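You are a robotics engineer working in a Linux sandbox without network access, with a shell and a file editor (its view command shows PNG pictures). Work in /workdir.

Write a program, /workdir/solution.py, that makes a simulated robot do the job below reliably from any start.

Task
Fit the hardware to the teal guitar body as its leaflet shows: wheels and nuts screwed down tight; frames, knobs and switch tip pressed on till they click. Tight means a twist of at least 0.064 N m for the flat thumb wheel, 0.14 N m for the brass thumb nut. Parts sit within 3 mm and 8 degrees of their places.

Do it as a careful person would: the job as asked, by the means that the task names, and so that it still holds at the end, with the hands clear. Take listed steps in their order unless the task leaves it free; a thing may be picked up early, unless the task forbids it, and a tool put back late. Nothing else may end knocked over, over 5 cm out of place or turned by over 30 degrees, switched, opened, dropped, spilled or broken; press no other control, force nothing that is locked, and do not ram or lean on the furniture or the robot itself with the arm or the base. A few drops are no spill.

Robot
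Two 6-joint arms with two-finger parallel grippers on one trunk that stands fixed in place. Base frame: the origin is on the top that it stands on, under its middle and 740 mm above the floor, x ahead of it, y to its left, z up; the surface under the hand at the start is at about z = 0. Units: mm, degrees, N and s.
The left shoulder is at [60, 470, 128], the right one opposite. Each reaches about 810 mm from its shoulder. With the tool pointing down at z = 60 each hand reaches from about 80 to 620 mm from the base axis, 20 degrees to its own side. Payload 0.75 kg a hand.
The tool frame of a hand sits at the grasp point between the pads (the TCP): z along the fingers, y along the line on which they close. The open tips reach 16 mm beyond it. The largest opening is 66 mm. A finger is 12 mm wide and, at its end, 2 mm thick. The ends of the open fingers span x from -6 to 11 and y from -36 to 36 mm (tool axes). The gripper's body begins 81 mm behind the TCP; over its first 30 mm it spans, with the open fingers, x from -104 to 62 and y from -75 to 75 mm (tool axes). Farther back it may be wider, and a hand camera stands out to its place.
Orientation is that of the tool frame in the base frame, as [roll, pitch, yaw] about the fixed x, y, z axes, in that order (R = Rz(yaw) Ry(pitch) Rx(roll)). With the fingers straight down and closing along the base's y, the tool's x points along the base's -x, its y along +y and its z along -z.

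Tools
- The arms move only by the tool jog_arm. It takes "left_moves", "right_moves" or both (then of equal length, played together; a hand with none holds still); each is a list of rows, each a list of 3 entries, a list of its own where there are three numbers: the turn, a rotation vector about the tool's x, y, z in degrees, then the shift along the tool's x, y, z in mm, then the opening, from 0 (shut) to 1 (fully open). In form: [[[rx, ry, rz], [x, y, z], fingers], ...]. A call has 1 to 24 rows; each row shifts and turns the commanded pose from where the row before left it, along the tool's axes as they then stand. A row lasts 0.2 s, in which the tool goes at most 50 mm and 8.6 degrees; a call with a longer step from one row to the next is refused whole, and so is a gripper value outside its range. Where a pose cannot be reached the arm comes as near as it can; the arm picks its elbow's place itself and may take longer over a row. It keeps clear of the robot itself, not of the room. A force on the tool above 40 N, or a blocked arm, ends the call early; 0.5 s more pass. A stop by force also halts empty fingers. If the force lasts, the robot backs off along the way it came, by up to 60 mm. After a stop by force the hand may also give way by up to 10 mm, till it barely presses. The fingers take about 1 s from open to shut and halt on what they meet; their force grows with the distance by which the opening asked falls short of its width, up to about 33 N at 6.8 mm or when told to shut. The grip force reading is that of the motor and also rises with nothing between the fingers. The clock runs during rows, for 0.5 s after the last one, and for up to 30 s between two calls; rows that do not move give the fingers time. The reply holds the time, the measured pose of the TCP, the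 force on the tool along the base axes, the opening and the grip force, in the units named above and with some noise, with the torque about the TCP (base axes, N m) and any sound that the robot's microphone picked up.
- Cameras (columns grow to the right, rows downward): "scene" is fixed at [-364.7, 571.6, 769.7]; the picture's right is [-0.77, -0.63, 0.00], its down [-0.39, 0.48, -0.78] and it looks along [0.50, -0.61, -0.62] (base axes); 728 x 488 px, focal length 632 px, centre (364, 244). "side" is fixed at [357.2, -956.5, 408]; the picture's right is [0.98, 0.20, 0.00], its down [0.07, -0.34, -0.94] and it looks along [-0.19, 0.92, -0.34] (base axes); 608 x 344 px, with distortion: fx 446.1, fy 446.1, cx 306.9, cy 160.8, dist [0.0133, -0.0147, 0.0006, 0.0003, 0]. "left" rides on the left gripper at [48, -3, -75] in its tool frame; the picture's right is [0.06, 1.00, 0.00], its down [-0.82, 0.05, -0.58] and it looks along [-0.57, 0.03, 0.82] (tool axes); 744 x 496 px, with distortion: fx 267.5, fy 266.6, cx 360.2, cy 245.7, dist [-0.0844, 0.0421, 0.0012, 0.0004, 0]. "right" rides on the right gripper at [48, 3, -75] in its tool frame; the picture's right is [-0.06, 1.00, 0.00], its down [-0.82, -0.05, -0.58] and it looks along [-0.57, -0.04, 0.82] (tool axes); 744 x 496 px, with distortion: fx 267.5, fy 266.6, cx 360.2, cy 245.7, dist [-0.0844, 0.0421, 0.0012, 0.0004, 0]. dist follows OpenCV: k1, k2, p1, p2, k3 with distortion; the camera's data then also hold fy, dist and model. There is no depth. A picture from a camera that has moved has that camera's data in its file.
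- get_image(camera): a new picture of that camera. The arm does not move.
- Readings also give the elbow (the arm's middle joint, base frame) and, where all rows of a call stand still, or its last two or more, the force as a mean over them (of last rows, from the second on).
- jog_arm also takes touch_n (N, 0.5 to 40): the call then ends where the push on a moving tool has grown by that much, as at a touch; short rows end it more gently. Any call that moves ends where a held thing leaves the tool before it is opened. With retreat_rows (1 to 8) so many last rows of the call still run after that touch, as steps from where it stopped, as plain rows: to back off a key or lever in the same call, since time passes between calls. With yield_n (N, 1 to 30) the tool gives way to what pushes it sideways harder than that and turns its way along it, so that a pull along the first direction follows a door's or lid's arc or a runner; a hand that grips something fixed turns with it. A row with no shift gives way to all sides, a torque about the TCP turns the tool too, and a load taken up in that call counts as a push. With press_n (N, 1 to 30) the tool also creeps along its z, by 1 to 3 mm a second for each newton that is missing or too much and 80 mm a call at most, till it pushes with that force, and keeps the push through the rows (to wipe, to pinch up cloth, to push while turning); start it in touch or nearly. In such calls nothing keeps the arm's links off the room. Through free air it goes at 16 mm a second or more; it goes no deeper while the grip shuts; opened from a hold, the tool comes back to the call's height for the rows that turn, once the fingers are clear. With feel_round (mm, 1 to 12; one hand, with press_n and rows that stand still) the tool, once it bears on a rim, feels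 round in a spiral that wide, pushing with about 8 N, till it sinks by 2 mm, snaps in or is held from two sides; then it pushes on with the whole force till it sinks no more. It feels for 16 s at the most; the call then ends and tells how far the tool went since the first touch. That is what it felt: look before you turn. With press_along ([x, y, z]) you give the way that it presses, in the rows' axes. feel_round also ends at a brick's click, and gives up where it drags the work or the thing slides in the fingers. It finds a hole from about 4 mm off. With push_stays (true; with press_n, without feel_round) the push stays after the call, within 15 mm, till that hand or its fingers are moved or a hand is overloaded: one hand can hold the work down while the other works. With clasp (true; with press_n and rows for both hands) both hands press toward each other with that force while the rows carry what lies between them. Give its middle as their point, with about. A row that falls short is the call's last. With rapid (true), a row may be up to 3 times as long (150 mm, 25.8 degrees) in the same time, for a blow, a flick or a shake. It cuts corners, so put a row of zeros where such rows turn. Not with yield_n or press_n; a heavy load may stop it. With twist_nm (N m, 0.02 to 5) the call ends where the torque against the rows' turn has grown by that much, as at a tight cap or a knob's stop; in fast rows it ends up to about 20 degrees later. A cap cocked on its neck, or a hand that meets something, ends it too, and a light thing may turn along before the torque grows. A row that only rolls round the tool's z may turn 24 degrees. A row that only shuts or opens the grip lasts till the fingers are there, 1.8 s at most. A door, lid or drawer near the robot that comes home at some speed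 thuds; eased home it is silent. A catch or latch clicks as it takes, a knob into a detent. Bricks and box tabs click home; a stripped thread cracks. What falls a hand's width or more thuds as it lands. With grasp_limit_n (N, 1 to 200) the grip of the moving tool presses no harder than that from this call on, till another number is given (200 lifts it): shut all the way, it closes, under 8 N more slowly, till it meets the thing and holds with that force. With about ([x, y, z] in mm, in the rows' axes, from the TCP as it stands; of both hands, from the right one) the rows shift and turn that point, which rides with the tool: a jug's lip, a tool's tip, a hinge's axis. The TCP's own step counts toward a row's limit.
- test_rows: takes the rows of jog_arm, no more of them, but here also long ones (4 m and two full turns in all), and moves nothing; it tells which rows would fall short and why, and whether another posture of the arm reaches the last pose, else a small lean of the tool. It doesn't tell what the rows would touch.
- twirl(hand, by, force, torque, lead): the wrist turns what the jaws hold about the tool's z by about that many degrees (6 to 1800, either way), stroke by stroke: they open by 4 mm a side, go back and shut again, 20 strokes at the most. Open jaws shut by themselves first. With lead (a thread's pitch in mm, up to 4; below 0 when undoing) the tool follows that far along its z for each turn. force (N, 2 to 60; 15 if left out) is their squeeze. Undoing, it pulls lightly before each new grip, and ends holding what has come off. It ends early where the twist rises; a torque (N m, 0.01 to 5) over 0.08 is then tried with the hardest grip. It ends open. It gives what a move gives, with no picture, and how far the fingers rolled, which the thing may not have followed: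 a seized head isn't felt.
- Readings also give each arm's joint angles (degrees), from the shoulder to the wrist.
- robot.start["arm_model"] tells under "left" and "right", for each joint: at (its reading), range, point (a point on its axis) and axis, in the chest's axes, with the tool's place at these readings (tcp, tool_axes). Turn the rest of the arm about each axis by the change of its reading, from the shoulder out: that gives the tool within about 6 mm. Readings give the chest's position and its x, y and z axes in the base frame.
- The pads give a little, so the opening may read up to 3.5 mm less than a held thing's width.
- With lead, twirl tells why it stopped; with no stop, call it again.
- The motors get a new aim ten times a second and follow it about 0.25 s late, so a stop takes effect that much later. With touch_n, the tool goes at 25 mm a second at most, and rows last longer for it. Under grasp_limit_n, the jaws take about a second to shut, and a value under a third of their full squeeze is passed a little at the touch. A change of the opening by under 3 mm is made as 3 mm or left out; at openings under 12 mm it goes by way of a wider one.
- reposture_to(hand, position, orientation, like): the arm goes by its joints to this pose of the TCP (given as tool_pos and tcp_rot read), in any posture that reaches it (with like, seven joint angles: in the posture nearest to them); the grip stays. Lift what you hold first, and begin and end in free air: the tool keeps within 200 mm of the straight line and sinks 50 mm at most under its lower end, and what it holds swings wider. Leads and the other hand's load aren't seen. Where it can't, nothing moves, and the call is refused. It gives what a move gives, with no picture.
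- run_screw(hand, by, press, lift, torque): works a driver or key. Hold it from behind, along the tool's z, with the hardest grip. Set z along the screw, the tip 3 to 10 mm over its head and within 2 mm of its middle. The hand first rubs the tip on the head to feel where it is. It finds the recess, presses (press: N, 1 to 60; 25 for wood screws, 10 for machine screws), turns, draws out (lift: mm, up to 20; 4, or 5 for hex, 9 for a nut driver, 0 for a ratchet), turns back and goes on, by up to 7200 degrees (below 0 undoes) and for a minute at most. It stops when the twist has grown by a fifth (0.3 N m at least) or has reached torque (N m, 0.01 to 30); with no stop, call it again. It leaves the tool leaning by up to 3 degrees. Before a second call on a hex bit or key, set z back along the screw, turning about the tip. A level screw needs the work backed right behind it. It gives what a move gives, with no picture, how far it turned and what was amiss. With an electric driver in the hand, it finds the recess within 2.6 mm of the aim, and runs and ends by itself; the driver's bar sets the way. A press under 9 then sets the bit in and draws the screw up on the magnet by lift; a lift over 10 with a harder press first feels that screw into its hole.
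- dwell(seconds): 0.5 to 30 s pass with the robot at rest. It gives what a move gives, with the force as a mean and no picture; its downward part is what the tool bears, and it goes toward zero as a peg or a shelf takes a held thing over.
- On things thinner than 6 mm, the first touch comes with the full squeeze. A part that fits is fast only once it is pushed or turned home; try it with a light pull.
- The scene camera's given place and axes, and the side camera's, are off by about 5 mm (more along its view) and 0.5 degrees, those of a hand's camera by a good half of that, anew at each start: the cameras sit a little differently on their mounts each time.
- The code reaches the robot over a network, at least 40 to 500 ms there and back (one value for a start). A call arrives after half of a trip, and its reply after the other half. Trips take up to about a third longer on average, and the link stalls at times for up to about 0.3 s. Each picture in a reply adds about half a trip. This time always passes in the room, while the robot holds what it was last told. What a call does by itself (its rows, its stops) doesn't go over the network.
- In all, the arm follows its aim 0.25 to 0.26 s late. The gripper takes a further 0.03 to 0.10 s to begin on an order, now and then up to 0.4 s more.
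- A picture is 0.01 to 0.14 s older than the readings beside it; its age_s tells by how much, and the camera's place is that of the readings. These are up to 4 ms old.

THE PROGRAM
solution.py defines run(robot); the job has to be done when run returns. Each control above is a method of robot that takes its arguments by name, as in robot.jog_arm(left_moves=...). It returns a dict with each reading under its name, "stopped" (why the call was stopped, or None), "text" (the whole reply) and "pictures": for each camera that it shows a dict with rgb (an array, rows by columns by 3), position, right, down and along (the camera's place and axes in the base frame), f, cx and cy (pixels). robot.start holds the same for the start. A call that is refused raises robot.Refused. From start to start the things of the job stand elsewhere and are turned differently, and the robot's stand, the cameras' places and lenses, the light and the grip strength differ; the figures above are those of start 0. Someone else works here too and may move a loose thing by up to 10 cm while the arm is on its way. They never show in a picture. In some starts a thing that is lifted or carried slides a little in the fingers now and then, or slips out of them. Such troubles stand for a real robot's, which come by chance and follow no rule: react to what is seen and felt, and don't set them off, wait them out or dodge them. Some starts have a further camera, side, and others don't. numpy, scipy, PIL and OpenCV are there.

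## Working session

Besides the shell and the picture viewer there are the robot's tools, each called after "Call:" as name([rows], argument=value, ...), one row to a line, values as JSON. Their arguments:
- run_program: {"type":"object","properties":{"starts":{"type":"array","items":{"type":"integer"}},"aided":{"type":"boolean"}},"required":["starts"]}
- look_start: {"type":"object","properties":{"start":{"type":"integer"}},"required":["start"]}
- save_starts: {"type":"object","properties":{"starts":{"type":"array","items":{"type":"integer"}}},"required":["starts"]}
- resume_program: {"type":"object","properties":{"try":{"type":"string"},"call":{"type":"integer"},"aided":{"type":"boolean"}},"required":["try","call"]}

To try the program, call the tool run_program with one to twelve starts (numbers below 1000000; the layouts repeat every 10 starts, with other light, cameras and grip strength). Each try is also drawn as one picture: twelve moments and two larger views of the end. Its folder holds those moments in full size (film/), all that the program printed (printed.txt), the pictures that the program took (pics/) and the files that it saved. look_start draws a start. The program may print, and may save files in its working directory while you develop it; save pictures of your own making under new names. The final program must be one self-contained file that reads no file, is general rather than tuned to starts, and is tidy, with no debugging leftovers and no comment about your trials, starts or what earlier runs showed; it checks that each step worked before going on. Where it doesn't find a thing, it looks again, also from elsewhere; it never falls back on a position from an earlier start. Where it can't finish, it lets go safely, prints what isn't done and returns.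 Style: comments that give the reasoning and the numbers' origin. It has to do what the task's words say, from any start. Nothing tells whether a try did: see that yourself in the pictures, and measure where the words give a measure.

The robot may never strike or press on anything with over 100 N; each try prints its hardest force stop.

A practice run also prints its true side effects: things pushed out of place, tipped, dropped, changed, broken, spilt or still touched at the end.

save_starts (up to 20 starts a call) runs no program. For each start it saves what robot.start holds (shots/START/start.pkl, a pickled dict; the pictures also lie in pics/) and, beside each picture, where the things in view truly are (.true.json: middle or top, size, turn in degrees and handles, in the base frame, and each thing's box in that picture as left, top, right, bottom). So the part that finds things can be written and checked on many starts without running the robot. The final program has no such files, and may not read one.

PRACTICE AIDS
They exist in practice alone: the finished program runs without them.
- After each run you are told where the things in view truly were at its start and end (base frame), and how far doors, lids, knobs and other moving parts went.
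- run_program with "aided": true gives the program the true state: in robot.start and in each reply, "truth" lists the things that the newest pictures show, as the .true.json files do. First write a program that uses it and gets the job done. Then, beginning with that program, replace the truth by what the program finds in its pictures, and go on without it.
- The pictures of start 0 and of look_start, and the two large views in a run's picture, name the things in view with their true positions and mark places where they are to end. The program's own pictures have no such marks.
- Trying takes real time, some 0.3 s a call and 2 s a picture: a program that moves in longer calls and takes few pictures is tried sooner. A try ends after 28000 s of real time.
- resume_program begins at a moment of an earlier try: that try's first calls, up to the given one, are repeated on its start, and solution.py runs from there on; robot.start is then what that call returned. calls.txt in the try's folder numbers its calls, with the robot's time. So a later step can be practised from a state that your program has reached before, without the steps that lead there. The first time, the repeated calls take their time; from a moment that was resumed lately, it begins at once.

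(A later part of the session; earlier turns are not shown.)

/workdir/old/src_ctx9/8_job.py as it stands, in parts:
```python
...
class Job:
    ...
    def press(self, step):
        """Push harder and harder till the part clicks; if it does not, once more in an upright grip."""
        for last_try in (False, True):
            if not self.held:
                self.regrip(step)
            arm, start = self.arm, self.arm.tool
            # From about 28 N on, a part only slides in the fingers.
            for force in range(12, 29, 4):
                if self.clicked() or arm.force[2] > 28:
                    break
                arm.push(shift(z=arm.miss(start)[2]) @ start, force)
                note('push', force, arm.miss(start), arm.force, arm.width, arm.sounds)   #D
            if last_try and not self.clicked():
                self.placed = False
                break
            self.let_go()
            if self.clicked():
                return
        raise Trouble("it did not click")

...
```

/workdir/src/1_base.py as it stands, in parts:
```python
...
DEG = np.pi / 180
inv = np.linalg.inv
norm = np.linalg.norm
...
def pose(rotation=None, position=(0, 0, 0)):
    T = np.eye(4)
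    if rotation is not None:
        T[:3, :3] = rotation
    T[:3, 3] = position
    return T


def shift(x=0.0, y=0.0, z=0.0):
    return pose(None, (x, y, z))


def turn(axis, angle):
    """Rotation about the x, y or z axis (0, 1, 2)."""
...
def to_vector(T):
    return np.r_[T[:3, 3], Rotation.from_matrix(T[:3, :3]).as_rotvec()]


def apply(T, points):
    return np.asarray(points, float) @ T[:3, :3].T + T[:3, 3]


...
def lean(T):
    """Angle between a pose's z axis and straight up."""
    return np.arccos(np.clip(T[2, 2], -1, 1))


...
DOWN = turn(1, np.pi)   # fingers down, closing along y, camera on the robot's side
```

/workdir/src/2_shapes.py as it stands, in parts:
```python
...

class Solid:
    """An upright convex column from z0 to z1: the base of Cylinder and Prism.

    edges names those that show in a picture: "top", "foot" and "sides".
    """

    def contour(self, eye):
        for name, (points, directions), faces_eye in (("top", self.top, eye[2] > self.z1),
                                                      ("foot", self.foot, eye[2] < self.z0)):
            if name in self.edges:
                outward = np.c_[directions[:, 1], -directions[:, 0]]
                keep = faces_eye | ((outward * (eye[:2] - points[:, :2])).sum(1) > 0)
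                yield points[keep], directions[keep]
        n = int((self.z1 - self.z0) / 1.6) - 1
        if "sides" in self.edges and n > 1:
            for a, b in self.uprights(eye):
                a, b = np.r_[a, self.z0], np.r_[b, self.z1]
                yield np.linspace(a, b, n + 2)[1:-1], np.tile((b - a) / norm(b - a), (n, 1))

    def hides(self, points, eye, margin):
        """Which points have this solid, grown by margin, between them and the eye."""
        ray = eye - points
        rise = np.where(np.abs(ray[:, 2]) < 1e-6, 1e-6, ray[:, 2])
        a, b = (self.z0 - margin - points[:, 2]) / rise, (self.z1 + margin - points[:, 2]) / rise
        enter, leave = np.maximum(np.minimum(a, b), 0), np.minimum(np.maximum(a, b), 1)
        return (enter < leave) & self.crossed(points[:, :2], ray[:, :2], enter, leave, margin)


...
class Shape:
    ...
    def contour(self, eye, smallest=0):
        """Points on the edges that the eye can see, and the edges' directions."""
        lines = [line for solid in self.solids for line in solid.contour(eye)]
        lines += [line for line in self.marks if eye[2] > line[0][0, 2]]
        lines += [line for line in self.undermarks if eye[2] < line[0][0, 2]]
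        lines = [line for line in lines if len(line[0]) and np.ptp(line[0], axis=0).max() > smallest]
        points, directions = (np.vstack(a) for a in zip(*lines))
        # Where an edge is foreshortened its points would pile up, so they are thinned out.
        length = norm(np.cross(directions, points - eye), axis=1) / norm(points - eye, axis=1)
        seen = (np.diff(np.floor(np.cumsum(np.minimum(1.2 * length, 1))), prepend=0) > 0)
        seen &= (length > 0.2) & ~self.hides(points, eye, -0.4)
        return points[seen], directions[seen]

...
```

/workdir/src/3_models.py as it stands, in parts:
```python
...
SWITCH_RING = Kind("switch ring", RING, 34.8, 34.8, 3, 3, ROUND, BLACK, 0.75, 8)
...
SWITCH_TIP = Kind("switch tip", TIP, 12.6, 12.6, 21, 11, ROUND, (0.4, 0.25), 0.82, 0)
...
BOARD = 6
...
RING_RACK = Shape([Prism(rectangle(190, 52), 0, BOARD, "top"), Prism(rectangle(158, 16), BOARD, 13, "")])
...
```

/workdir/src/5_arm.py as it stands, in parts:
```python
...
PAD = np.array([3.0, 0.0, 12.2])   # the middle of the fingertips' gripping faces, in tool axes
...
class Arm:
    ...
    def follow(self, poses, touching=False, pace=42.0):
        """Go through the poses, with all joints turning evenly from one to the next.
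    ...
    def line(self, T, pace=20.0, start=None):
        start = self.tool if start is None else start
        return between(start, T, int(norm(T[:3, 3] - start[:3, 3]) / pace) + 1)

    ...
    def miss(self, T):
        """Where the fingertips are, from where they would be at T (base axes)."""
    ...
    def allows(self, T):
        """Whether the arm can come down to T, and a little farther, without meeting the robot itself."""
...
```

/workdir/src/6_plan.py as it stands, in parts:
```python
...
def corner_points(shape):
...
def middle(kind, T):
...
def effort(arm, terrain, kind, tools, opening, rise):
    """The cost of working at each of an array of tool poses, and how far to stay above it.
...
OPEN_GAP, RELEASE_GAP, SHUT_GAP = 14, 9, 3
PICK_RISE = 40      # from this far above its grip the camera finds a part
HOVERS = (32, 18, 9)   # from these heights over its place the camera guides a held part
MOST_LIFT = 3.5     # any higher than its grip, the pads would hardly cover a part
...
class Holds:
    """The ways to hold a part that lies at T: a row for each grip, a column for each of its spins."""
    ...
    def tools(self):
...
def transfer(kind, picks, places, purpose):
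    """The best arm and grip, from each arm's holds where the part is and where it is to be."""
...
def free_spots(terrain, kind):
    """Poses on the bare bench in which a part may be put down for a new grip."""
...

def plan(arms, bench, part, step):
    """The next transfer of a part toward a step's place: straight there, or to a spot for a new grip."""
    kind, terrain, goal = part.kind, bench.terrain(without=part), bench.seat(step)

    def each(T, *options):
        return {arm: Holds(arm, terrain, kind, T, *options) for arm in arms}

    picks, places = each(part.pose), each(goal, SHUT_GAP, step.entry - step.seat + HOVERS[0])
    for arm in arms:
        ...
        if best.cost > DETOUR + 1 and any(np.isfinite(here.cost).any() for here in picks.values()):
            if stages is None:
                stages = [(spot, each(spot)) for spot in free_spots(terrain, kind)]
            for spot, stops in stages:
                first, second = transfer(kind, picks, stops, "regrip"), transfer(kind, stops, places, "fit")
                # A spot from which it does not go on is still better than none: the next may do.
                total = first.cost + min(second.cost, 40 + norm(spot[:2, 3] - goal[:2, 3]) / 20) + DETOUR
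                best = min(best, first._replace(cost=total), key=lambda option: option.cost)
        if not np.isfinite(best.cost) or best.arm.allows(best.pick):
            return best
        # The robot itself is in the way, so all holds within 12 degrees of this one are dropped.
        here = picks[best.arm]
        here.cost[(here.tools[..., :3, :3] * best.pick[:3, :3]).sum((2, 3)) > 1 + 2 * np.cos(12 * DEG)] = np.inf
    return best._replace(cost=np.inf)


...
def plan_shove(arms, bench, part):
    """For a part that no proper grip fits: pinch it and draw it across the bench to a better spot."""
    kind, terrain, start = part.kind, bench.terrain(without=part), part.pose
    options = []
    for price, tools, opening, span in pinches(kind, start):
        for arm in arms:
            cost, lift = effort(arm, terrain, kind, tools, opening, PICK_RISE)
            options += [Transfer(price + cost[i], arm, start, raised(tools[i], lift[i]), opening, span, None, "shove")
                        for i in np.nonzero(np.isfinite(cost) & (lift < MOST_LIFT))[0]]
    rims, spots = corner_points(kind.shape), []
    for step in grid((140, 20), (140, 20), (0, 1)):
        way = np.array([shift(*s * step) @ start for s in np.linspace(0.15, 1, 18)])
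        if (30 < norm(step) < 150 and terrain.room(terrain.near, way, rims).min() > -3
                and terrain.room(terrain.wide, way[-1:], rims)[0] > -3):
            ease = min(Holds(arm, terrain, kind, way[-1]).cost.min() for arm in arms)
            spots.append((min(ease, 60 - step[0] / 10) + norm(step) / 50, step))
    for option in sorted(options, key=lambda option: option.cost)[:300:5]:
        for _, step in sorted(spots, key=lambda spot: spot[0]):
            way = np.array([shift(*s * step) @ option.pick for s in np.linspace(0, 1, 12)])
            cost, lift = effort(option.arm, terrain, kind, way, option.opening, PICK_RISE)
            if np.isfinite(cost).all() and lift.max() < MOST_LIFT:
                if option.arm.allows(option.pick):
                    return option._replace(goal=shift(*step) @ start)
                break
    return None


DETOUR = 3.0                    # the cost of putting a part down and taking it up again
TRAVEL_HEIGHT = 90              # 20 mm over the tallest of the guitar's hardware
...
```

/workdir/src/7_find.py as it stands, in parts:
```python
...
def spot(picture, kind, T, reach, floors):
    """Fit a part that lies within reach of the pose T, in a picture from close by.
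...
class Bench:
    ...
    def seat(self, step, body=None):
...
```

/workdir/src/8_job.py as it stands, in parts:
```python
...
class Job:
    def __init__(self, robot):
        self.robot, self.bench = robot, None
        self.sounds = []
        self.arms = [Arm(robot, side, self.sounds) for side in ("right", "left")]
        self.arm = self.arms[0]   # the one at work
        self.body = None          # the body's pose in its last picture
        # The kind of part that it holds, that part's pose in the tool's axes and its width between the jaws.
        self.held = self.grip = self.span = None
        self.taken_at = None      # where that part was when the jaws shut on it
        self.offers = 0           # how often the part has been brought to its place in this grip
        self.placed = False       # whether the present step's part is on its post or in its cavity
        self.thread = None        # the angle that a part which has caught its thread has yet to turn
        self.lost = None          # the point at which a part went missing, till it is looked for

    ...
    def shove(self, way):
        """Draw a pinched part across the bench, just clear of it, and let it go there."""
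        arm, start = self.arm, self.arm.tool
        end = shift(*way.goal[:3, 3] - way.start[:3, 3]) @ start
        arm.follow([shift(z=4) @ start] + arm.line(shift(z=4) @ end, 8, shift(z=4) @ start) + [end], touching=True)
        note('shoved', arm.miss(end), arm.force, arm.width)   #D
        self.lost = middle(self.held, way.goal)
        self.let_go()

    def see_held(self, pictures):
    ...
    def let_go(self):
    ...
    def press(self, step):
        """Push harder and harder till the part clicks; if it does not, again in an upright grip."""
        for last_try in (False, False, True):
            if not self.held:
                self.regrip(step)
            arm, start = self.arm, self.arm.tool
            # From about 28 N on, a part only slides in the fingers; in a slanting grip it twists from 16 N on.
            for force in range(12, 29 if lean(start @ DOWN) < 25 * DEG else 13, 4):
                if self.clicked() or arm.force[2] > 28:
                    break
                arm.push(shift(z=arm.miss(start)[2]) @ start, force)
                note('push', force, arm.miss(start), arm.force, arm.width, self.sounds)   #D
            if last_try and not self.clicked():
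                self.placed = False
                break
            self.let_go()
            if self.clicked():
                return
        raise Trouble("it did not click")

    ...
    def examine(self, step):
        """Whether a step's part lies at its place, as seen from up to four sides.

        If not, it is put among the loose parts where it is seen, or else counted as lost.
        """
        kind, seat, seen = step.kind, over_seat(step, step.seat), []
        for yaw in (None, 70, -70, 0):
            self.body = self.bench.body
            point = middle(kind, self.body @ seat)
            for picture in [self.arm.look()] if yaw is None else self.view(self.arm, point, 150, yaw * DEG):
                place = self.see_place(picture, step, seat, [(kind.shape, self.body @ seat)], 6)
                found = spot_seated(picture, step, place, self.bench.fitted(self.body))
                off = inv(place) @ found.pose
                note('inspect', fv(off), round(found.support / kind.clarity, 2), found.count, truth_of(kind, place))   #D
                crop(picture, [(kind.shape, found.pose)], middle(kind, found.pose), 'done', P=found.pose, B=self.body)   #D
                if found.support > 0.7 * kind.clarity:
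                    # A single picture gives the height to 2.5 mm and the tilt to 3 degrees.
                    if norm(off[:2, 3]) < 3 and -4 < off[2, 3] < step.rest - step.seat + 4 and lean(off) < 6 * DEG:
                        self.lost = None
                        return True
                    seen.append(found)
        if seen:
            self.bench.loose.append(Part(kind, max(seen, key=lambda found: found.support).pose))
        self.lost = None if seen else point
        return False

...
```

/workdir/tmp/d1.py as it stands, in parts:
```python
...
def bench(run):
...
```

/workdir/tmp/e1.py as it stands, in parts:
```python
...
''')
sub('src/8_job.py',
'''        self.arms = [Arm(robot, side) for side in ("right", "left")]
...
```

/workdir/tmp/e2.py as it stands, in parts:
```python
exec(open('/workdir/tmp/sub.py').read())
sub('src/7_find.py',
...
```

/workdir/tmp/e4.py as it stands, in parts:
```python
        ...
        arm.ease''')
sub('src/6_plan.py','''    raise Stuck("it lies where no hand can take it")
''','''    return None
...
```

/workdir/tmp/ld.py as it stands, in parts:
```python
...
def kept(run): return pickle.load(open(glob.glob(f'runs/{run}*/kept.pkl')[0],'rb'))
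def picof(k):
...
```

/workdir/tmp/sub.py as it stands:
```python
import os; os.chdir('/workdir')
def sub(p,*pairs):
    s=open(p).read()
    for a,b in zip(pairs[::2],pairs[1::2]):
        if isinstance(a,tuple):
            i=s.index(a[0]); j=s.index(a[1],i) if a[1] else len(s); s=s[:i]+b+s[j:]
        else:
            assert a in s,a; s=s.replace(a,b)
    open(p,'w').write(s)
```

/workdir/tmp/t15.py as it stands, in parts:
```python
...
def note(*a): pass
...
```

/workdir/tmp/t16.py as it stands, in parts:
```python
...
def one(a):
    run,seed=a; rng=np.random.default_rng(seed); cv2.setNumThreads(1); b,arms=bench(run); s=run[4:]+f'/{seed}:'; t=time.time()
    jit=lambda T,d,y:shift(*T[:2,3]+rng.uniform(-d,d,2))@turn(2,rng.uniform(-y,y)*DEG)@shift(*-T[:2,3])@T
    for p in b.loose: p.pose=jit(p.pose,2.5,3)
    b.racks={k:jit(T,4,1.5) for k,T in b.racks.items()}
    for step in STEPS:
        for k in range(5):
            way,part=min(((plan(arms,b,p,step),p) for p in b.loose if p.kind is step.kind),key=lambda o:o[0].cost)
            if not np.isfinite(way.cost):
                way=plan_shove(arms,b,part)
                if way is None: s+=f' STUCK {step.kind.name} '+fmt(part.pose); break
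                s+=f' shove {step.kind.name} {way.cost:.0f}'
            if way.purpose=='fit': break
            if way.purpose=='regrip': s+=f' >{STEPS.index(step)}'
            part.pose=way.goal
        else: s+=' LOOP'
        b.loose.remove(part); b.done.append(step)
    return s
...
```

```bash
cd /workdir && python3 tmp/show.py 025_start73 807-809 835-848; sed -n '/===== 9/,/===== 10/p' runs/025_start73/notes.txt | grep -v "  body\| rack \|stroke" | cut -c1-175 | head -30
```

```text
[594] ===== 9 thumb nut  
[595] plan thumb nut right 1.3 (222.5 -456.1 0.1|-0.1 0.0 0.0) tool (225.5 -456.0 19.3|-0.1 0.0 0.0) fit 
[597] spot (-0.82 -2.76 -0.76|0.03 0.00 -0.00) z -0.6 1.0 72 T[231.0, -453.0] yaw 74.0 tilt 0 z [0.0, 12.0]
[599] spot (-0.21 0.04 -0.56|0.03 -0.01 -0.00) z -1.2 0.99 73 T[231.0, -453.0] yaw 74.0 tilt 0 z [0.0, 12.0]
[602] at grip [-0.24  0.09  0.17]
[603] shut 17.1 [-0.39 -0.09 -0.27]
[604]   <  row 5: the held thing left the tool [cmd=meas]
[604] TROUBLE stopped in row 5 (right hand): the held thing left the tool
[608] ===== 9 thumb nut  
[623]    cand thumb nut (215.8 -452.1 0.1|-0.0 0.0 0.0) 1.02 0.04 0.9 4
[623] seek thumb nut ['(215.8 -452.1 0.1|-0.0 0.0 0.0)'] T[299.0, -152.0] yaw 129.0 tilt 0 z [57.0, 69.0] T[226.0, -450.0] yaw 67.0 tilt 0 z [0.0, 12.0]
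[624] plan thumb nut right 1.4 (215.8 -452.1 0.1|-0.0 0.0 0.0) tool (218.8 -452.1 19.3|-0.0 0.0 0.0) fit 
[626] spot (0.07 -0.65 -0.95|0.15 -0.06 -0.00) z -0.9 1.02 72 T[226.0, -450.0] yaw 67.0 tilt 0 z [0.0, 12.0]
[628] spot (0.09 0.30 -0.88|0.08 0.03 -0.00) z -1.7 0.96 73 T[226.0, -450.0] yaw 67.0 tilt 0 z [0.0, 12.0]
[631] at grip [ 0.4  -0.43 -0.14]
[632] shut 16.7 [-0.79  0.13 -1.22]
[635] in hand (0.48 -0.08 1.90|-0.02 0.49 0.01) 0.98 46 w 16.7
[637] in hand (0.50 -0.11 1.86|-0.02 0.48 0.01) 0.96 92 w 16.7
[639] in hand (0.49 -0.11 1.89|0.02 0.45 0.01) 0.95 138 w 16.7
[641] hover [ 0.4  -0.15  2.39]
[642]     lower 7.0 [-0.4   0.28 -1.68] [0.3 0.7 8.3]
[644]     lower 7.0 [-0.39  0.42 -1.81] [2.22 1.69 8.25]
[644] lowered [-0.39  0.42 -1.81] of 2.8 T[381.0, -152.0] yaw 112.0 tilt 0 z [63.0, 75.0]
[646] pull 4 [-0.2  -0.32  0.2 ] [ -1.44  -2.46 -13.34]
[651] regrip [ 0.84 -2.59 -1.78] T[381.0, -152.0] yaw -47.0 tilt 0 z [63.0, 75.0]
[657]   again [-1.03  0.12  0.41]
[663] regrip [ 0.07 -2.53  4.32] T[381.0, -152.0] yaw -2.0 tilt 0 z [62.0, 74.0]
[667]   again [-0.06  0.28  0.5 ]
[673] regrip [-0.58 -0.72  3.32] T[381.0, -152.0] yaw 43.0 tilt 0 z [61.0, 73.0]
[678]   again [-0.16 -1.05  0.48]
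```

View /workdir/tmp/a.png

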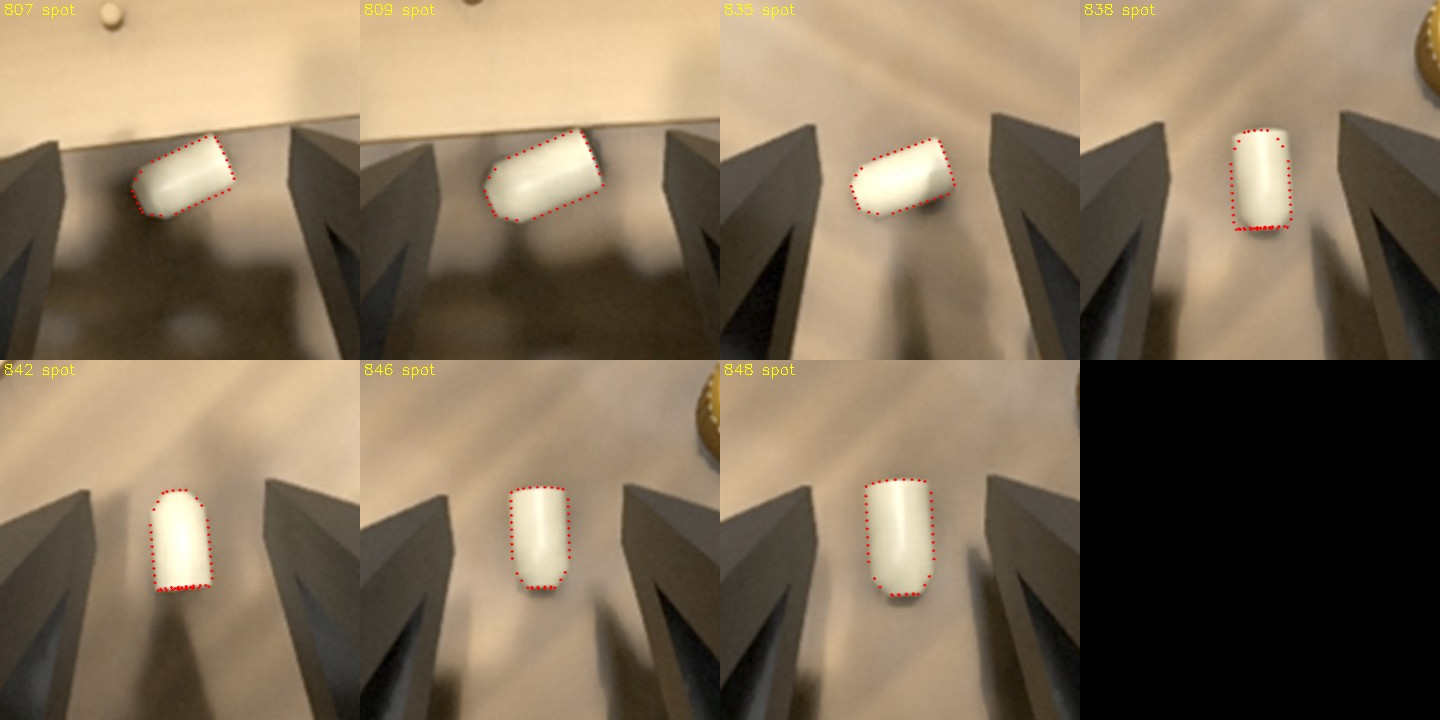

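```bash
cd /workdir && cat > tmp/e3.py <<'E'
exec(open('/workdir/tmp/sub.py').read())
sub('src/2_shapes.py',
'''        for name, (points, directions), faces_eye in (("top", self.top, eye[2] > self.z1),
                                                      ("foot", self.foot, eye[2] < self.z0)):
''','''        for name, (points, directions), faces_eye in (("top", self.top, facing(eye, self.z1) > 0),
                                                      ("foot", self.foot, facing(eye, self.z0) < 0)):
''',
'''class Solid:
''','''def facing(eye, z):
    """1 if the eye looks down on a level face, -1 if up; 0 if it sees the face as one line, within 5 degrees."""
    return np.sign(eye[2] - z) * (abs(eye[2] - z) > 0.087 * norm(eye[:2]))


class Solid:
''',
'if eye[2] > line[0][0, 2]]','if facing(eye, line[0][0, 2]) > 0]',
'if eye[2] < line[0][0, 2]]','if facing(eye, line[0][0, 2]) < 0]')
sub('src/6_plan.py',
('def plan(arms, bench, part, step):','        if not np.isfinite(best.cost) or best.arm.allows'),
'''def onward_costs(stops, places):
    """The cost of the way to a part's place from each of many spots, by way of up to two others."""
    def by_grip(holds):
        return np.concatenate([each.cost.min(1) for each in holds.values()])

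    costs, from_hand = np.array([by_grip(holds) for holds in stops]), by_grip(places)
    for _ in range(3):
        from_spot = (costs + from_hand).min(1)
        from_hand = np.minimum(from_hand, (costs + from_spot[:, None]).min(0) + DETOUR)
    return from_spot


def plan(arms, bench, part, step):
    """The next transfer of a part toward a step's place: straight there, or to a spot for a new grip."""
    kind, terrain, goal = part.kind, bench.terrain(without=part), bench.seat(step)

    def each(T, *options):
        return {arm: Holds(arm, terrain, kind, T, *options) for arm in arms}

    picks, places = each(part.pose), each(goal, SHUT_GAP, step.entry - step.seat + HOVERS[0])
    # The hand has to turn about a thread's axis, and a part twists out of a slanting grip when pressed.
    steepest = {"screw": 2, "press": 22, None: 90}[step.finish] * DEG
    for arm in arms:
        places[arm].cost[places[arm].tools[..., 2, 2] > -np.cos(steepest)] = np.inf
        if kind is SWITCH_RING and RING_RACK in bench.racks and part.pose[2, 3] > BOARD + 4:
            # The ribs under the ring reach its rim, and jaws that caught them would lift the whole
            # rack.  They leave the most room for jaws that close across the rack.
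            picks[arm].cost[:] += 30 * (picks[arm].tools[..., :3, 1] @ bench.racks[RING_RACK][:3, 0]) ** 2
    stops = None
    for _ in range(30):
        best = transfer(kind, picks, places, "fit")
        if best.cost > DETOUR + 1 and any(np.isfinite(here.cost).any() for here in picks.values()):
            stops = stops or [each(spot) for spot in free_spots(terrain, kind)]
            for holds, onward in zip(stops, onward_costs(stops, places)):
                first = transfer(kind, picks, holds, "regrip")
                if first.cost + DETOUR + onward < best.cost:
                    best = first._replace(cost=first.cost + DETOUR + onward)
''',
('    for option in sorted(options, key=lambda option: option.cost)[:300:5]:','DETOUR = 3.0'),
'''    spots.sort(key=lambda spot: spot[0])
    for option in sorted(options, key=lambda option: option.cost)[:300:5]:
        for _, step in spots if option.arm.allows(option.pick) else []:
            way = np.array([shift(*s * step) @ option.pick for s in np.linspace(0, 1, 12)])
            cost, lift = effort(option.arm, terrain, kind, way, option.opening, PICK_RISE)
            if np.isfinite(cost).all() and lift.max() < MOST_LIFT and option.arm.allows(way[-1]):
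                return option._replace(goal=shift(*step) @ start)
    return None


''')
sub('src/8_job.py',
'''        arm.follow([shift(z=4) @ start] + arm.line(shift(z=4) @ end, 8, shift(z=4) @ start) + [end], touching=True)
        note('shoved', arm.miss(end), arm.force, arm.width)   #D
        self.lost = middle(self.held, way.goal)
        self.let_go()
''','''        up, over = shift(z=4) @ start, shift(z=4) @ end
        try:
            arm.follow([up] + arm.line(over, 8, up) + [end], touching=True)
            note('shoved', arm.miss(end), arm.force, arm.width)   #D
        finally:   # a pinch is no grip to go on with
            self.lost = apply(arm.tool, PAD)
            self.let_go()
''',
'''        """Push harder and harder till the part clicks; if it does not, again in an upright grip."""
        for last_try in (False, False, True):''','''        """Push harder and harder till the part clicks; if it does not, once more in a new grip."""
        for last_try in (False, True):''',
'''            # From about 28 N on, a part only slides in the fingers; in a slanting grip it twists from 16 N on.
            for force in range(12, 29 if lean(start @ DOWN) < 25 * DEG else 13, 4):
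''','''            # From about 28 N on, a part only slides in the fingers.
            for force in range(12, 29, 4):
''',
('                    # A single picture gives the height to 2.5 mm','                        self.lost = None'),
'''                    # A single picture gives the height to 2.5 mm and the tilt to 3 degrees.
                    rims = corner_points(kind.shape)
                    rises = apply(off, rims)[:, 2] - rims[:, 2] - (step.rest - step.seat)
                    if (norm(off[:2, 3]) < 3 and off[2, 3] > -4 and rises.mean() < 2.5 and rises.max() < 5
                            and lean(off) < 6 * DEG):
''')
E
python3 tmp/e3.py && cat > tmp/t25.py <<'E'
exec(open('/workdir/tmp/ld.py').read())
for run in ['025_start73','025_start71','025_start64','024_start58','024_start59']:
  for k in kept(run):
    if k['tag']=='spot' and lean(k['P'])>1.2:
        p=picof(k); T=k['P']; flip=shift(*middle(SWITCH_TIP,T))@turn(2,np.pi)@shift(*-middle(SWITCH_TIP,T))@T
        a,b=(spot(p,SWITCH_TIP,X,3,[0]) for X in (T,flip)); c=spot(p,SWITCH_TIP,T,14,[0])
        print(run,k['n'],'%.2f %d | flipped %.2f %d | free %.0f %.2f'%(a.support,a.count,b.support,b.count,norm(to_vector(inv(T)@c.pose)[3:])/DEG,c.support))
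E
python3 tmp/t25.py; sed -i "s/if way.purpose=='regrip': s+=f' >{STEPS.index(step)}'/if way.purpose=='regrip': s+=f' >{STEPS.index(step)}'\n            if step.kind is SWITCH_TIP: s+=f' [{way.arm.side[0]} {way.cost:.1f} {lean(way.pick@DOWN)\/DEG:.0f} to {way.goal[0,3]:.0f},{way.goal[1,3]:.0f},{lean(way.goal)\/DEG:.0f}]'/; s/if way.purpose=='fit': break/if way.purpose=='fit':\n                if step.kind is SWITCH_TIP: s+=f' [{way.arm.side[0]} {way.cost:.1f} {lean(way.pick@DOWN)\/DEG:.0f}]'\n                break/" tmp/t16.py; time python3 tmp/t16.py 1
```

```text
025_start73 807 0.77 35 | flipped 0.66 35 | free 1 0.74
025_start73 809 0.80 35 | flipped 0.54 35 | free 0 0.63
025_start73 835 0.91 35 | flipped 0.69 35 | free 0 0.89
025_start73 838 0.63 35 | flipped 0.69 35 | free 179 0.66
025_start73 842 0.89 35 | flipped 0.40 35 | free 0 0.80
025_start73 846 0.63 35 | flipped 0.54 35 | free 9 0.66
025_start73 848 0.71 35 | flipped 0.51 35 | free 1 0.69
025_start71 855 0.79 43 | flipped 0.44 57 | free 2 0.79
025_start71 857 0.77 43 | flipped 0.57 58 | free 0 0.77
025_start71 881 0.76 41 | flipped 0.60 55 | free 0 0.71
025_start71 883 0.71 41 | flipped 0.51 55 | free 5 0.61
025_start71 926 0.69 35 | flipped 0.57 35 | free 0 0.66
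025_start71 928 0.81 36 | flipped 0.51 35 | free 1 0.75
025_start64 789 0.81 36 | flipped 0.60 35 | free 0 0.64
025_start64 791 0.71 41 | flipped 0.51 35 | free 10 0.73
024_start58 810 0.43 35 | flipped 0.26 35 | free 89 0.46
024_start58 829 0.75 44 | flipped 0.45 53 | free 0 0.77
024_start58 831 0.79 48 | flipped 0.56 48 | free 0 0.79
024_start58 985 0.87 47 | flipped 0.38 61 | free 0 0.83
024_start58 987 0.82 45 | flipped 0.45 53 | free 0 0.80
024_start59 815 0.80 35 | flipped 0.49 35 | free 1 0.77
024_start59 817 0.86 35 | flipped 0.69 35 | free 0 0.80
024_start59 843 0.71 35 | flipped 0.60 35 | free 2 0.71
024_start59 845 0.77 35 | flipped 0.63 35 | free 8 0.80
start0/0: >12 [r 20.1 0 to 515,-411,90] >12 [r 16.8 50 to 450,-360,0] >12 [r 5.8 15 to 150,0,0] [l 1.7 15]
start11/0: shove bridge 4 >7 >8 >9 >12 [r 19.6 0 to 515,-411,90] >12 [r 16.4 50 to 510,-420,0] >12 [r 5.5 0 to 210,0,0] [l 1.8 5] >16
start2/0: >3 >9 >12 [r 18.3 45 to 510,-420,0] >12 [r 5.8 15 to 150,0,0] [l 1.7 15]
start13/0: shove switch tip 1 [r 1.1 0 to 277,-392,90] >12 [r 20.4 0 to 440,-420,90] >12 [r 17.3 40 to 510,-420,0] >12 [r 6.3 20 to 150,0,0] [l 1.6 15] >13 >14
start4/0: >12 [r 17.7 50 to 330,-360,0] >12 [r 5.6 10 to 150,-60,0] [l 1.8 15]
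start15/0: shove bridge 2 >9 >12 [r 21.1 15 to 160,-0,90] >12 [l 15.7 15 to 400,240,90] >12 [l 11.2 50 to 270,300,0] [l 0.3 0]
start6/0: >3 shove bridge 6 >9 >12 [r 16.3 0 to 519,-365,90] >12 [r 13.1 35 to 150,240,0] [l 0.3 0] >14
start17/0: shove black pickup 9 >9 >12 [r 19.7 0 to 515,-411,90] >12 [r 16.5 50 to 330,-420,0] >12 [r 5.6 15 to 150,60,0] [l 1.3 15]
start8/0: shove black pickup 2 >12 [r 28.6 45 to 510,-430,90] >12 [r 17.0 50 to 450,-360,0] >12 [r 6.0 20 to 150,0,0] [l 1.4 15] >16
start19/0: shove silver pickup 3 shove switch tip 4 [r 4.3 15 to 156,-327,90] >12 [r 18.3 35 to 510,-420,0] >12 [r 5.4 15 to 150,0,0] [l 1.2 10]
real	0m57.635s
user	1m48.885s
sys	0m1.163s
```

```bash
cd /workdir && ls && cat mk.sh && wc -l src/*
```

```text
__pycache__
dev
mk.sh
old
pics
runs
shots
solution.py
src
start0
tmp
#!/bin/bash
# usage: mk.sh [dev script]  -> builds solution.py (without a script: the final file, with the #D lines stripped)
cd /workdir
if [ -z "$1" ]; then cat src/[0-9]*.py | grep -v '#D$' > solution.py; else cat src/[0-9]*.py dev/harness.py "$@" > solution.py; fi
python3 -m py_compile solution.py && wc -l solution.py
    74 src/1_base.py
   156 src/2_shapes.py
   155 src/3_models.py
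   282 src/4_vision.py
   350 src/5_arm.py
   324 src/6_plan.py
   381 src/7_find.py
   576 src/8_job.py
  2298 total
```

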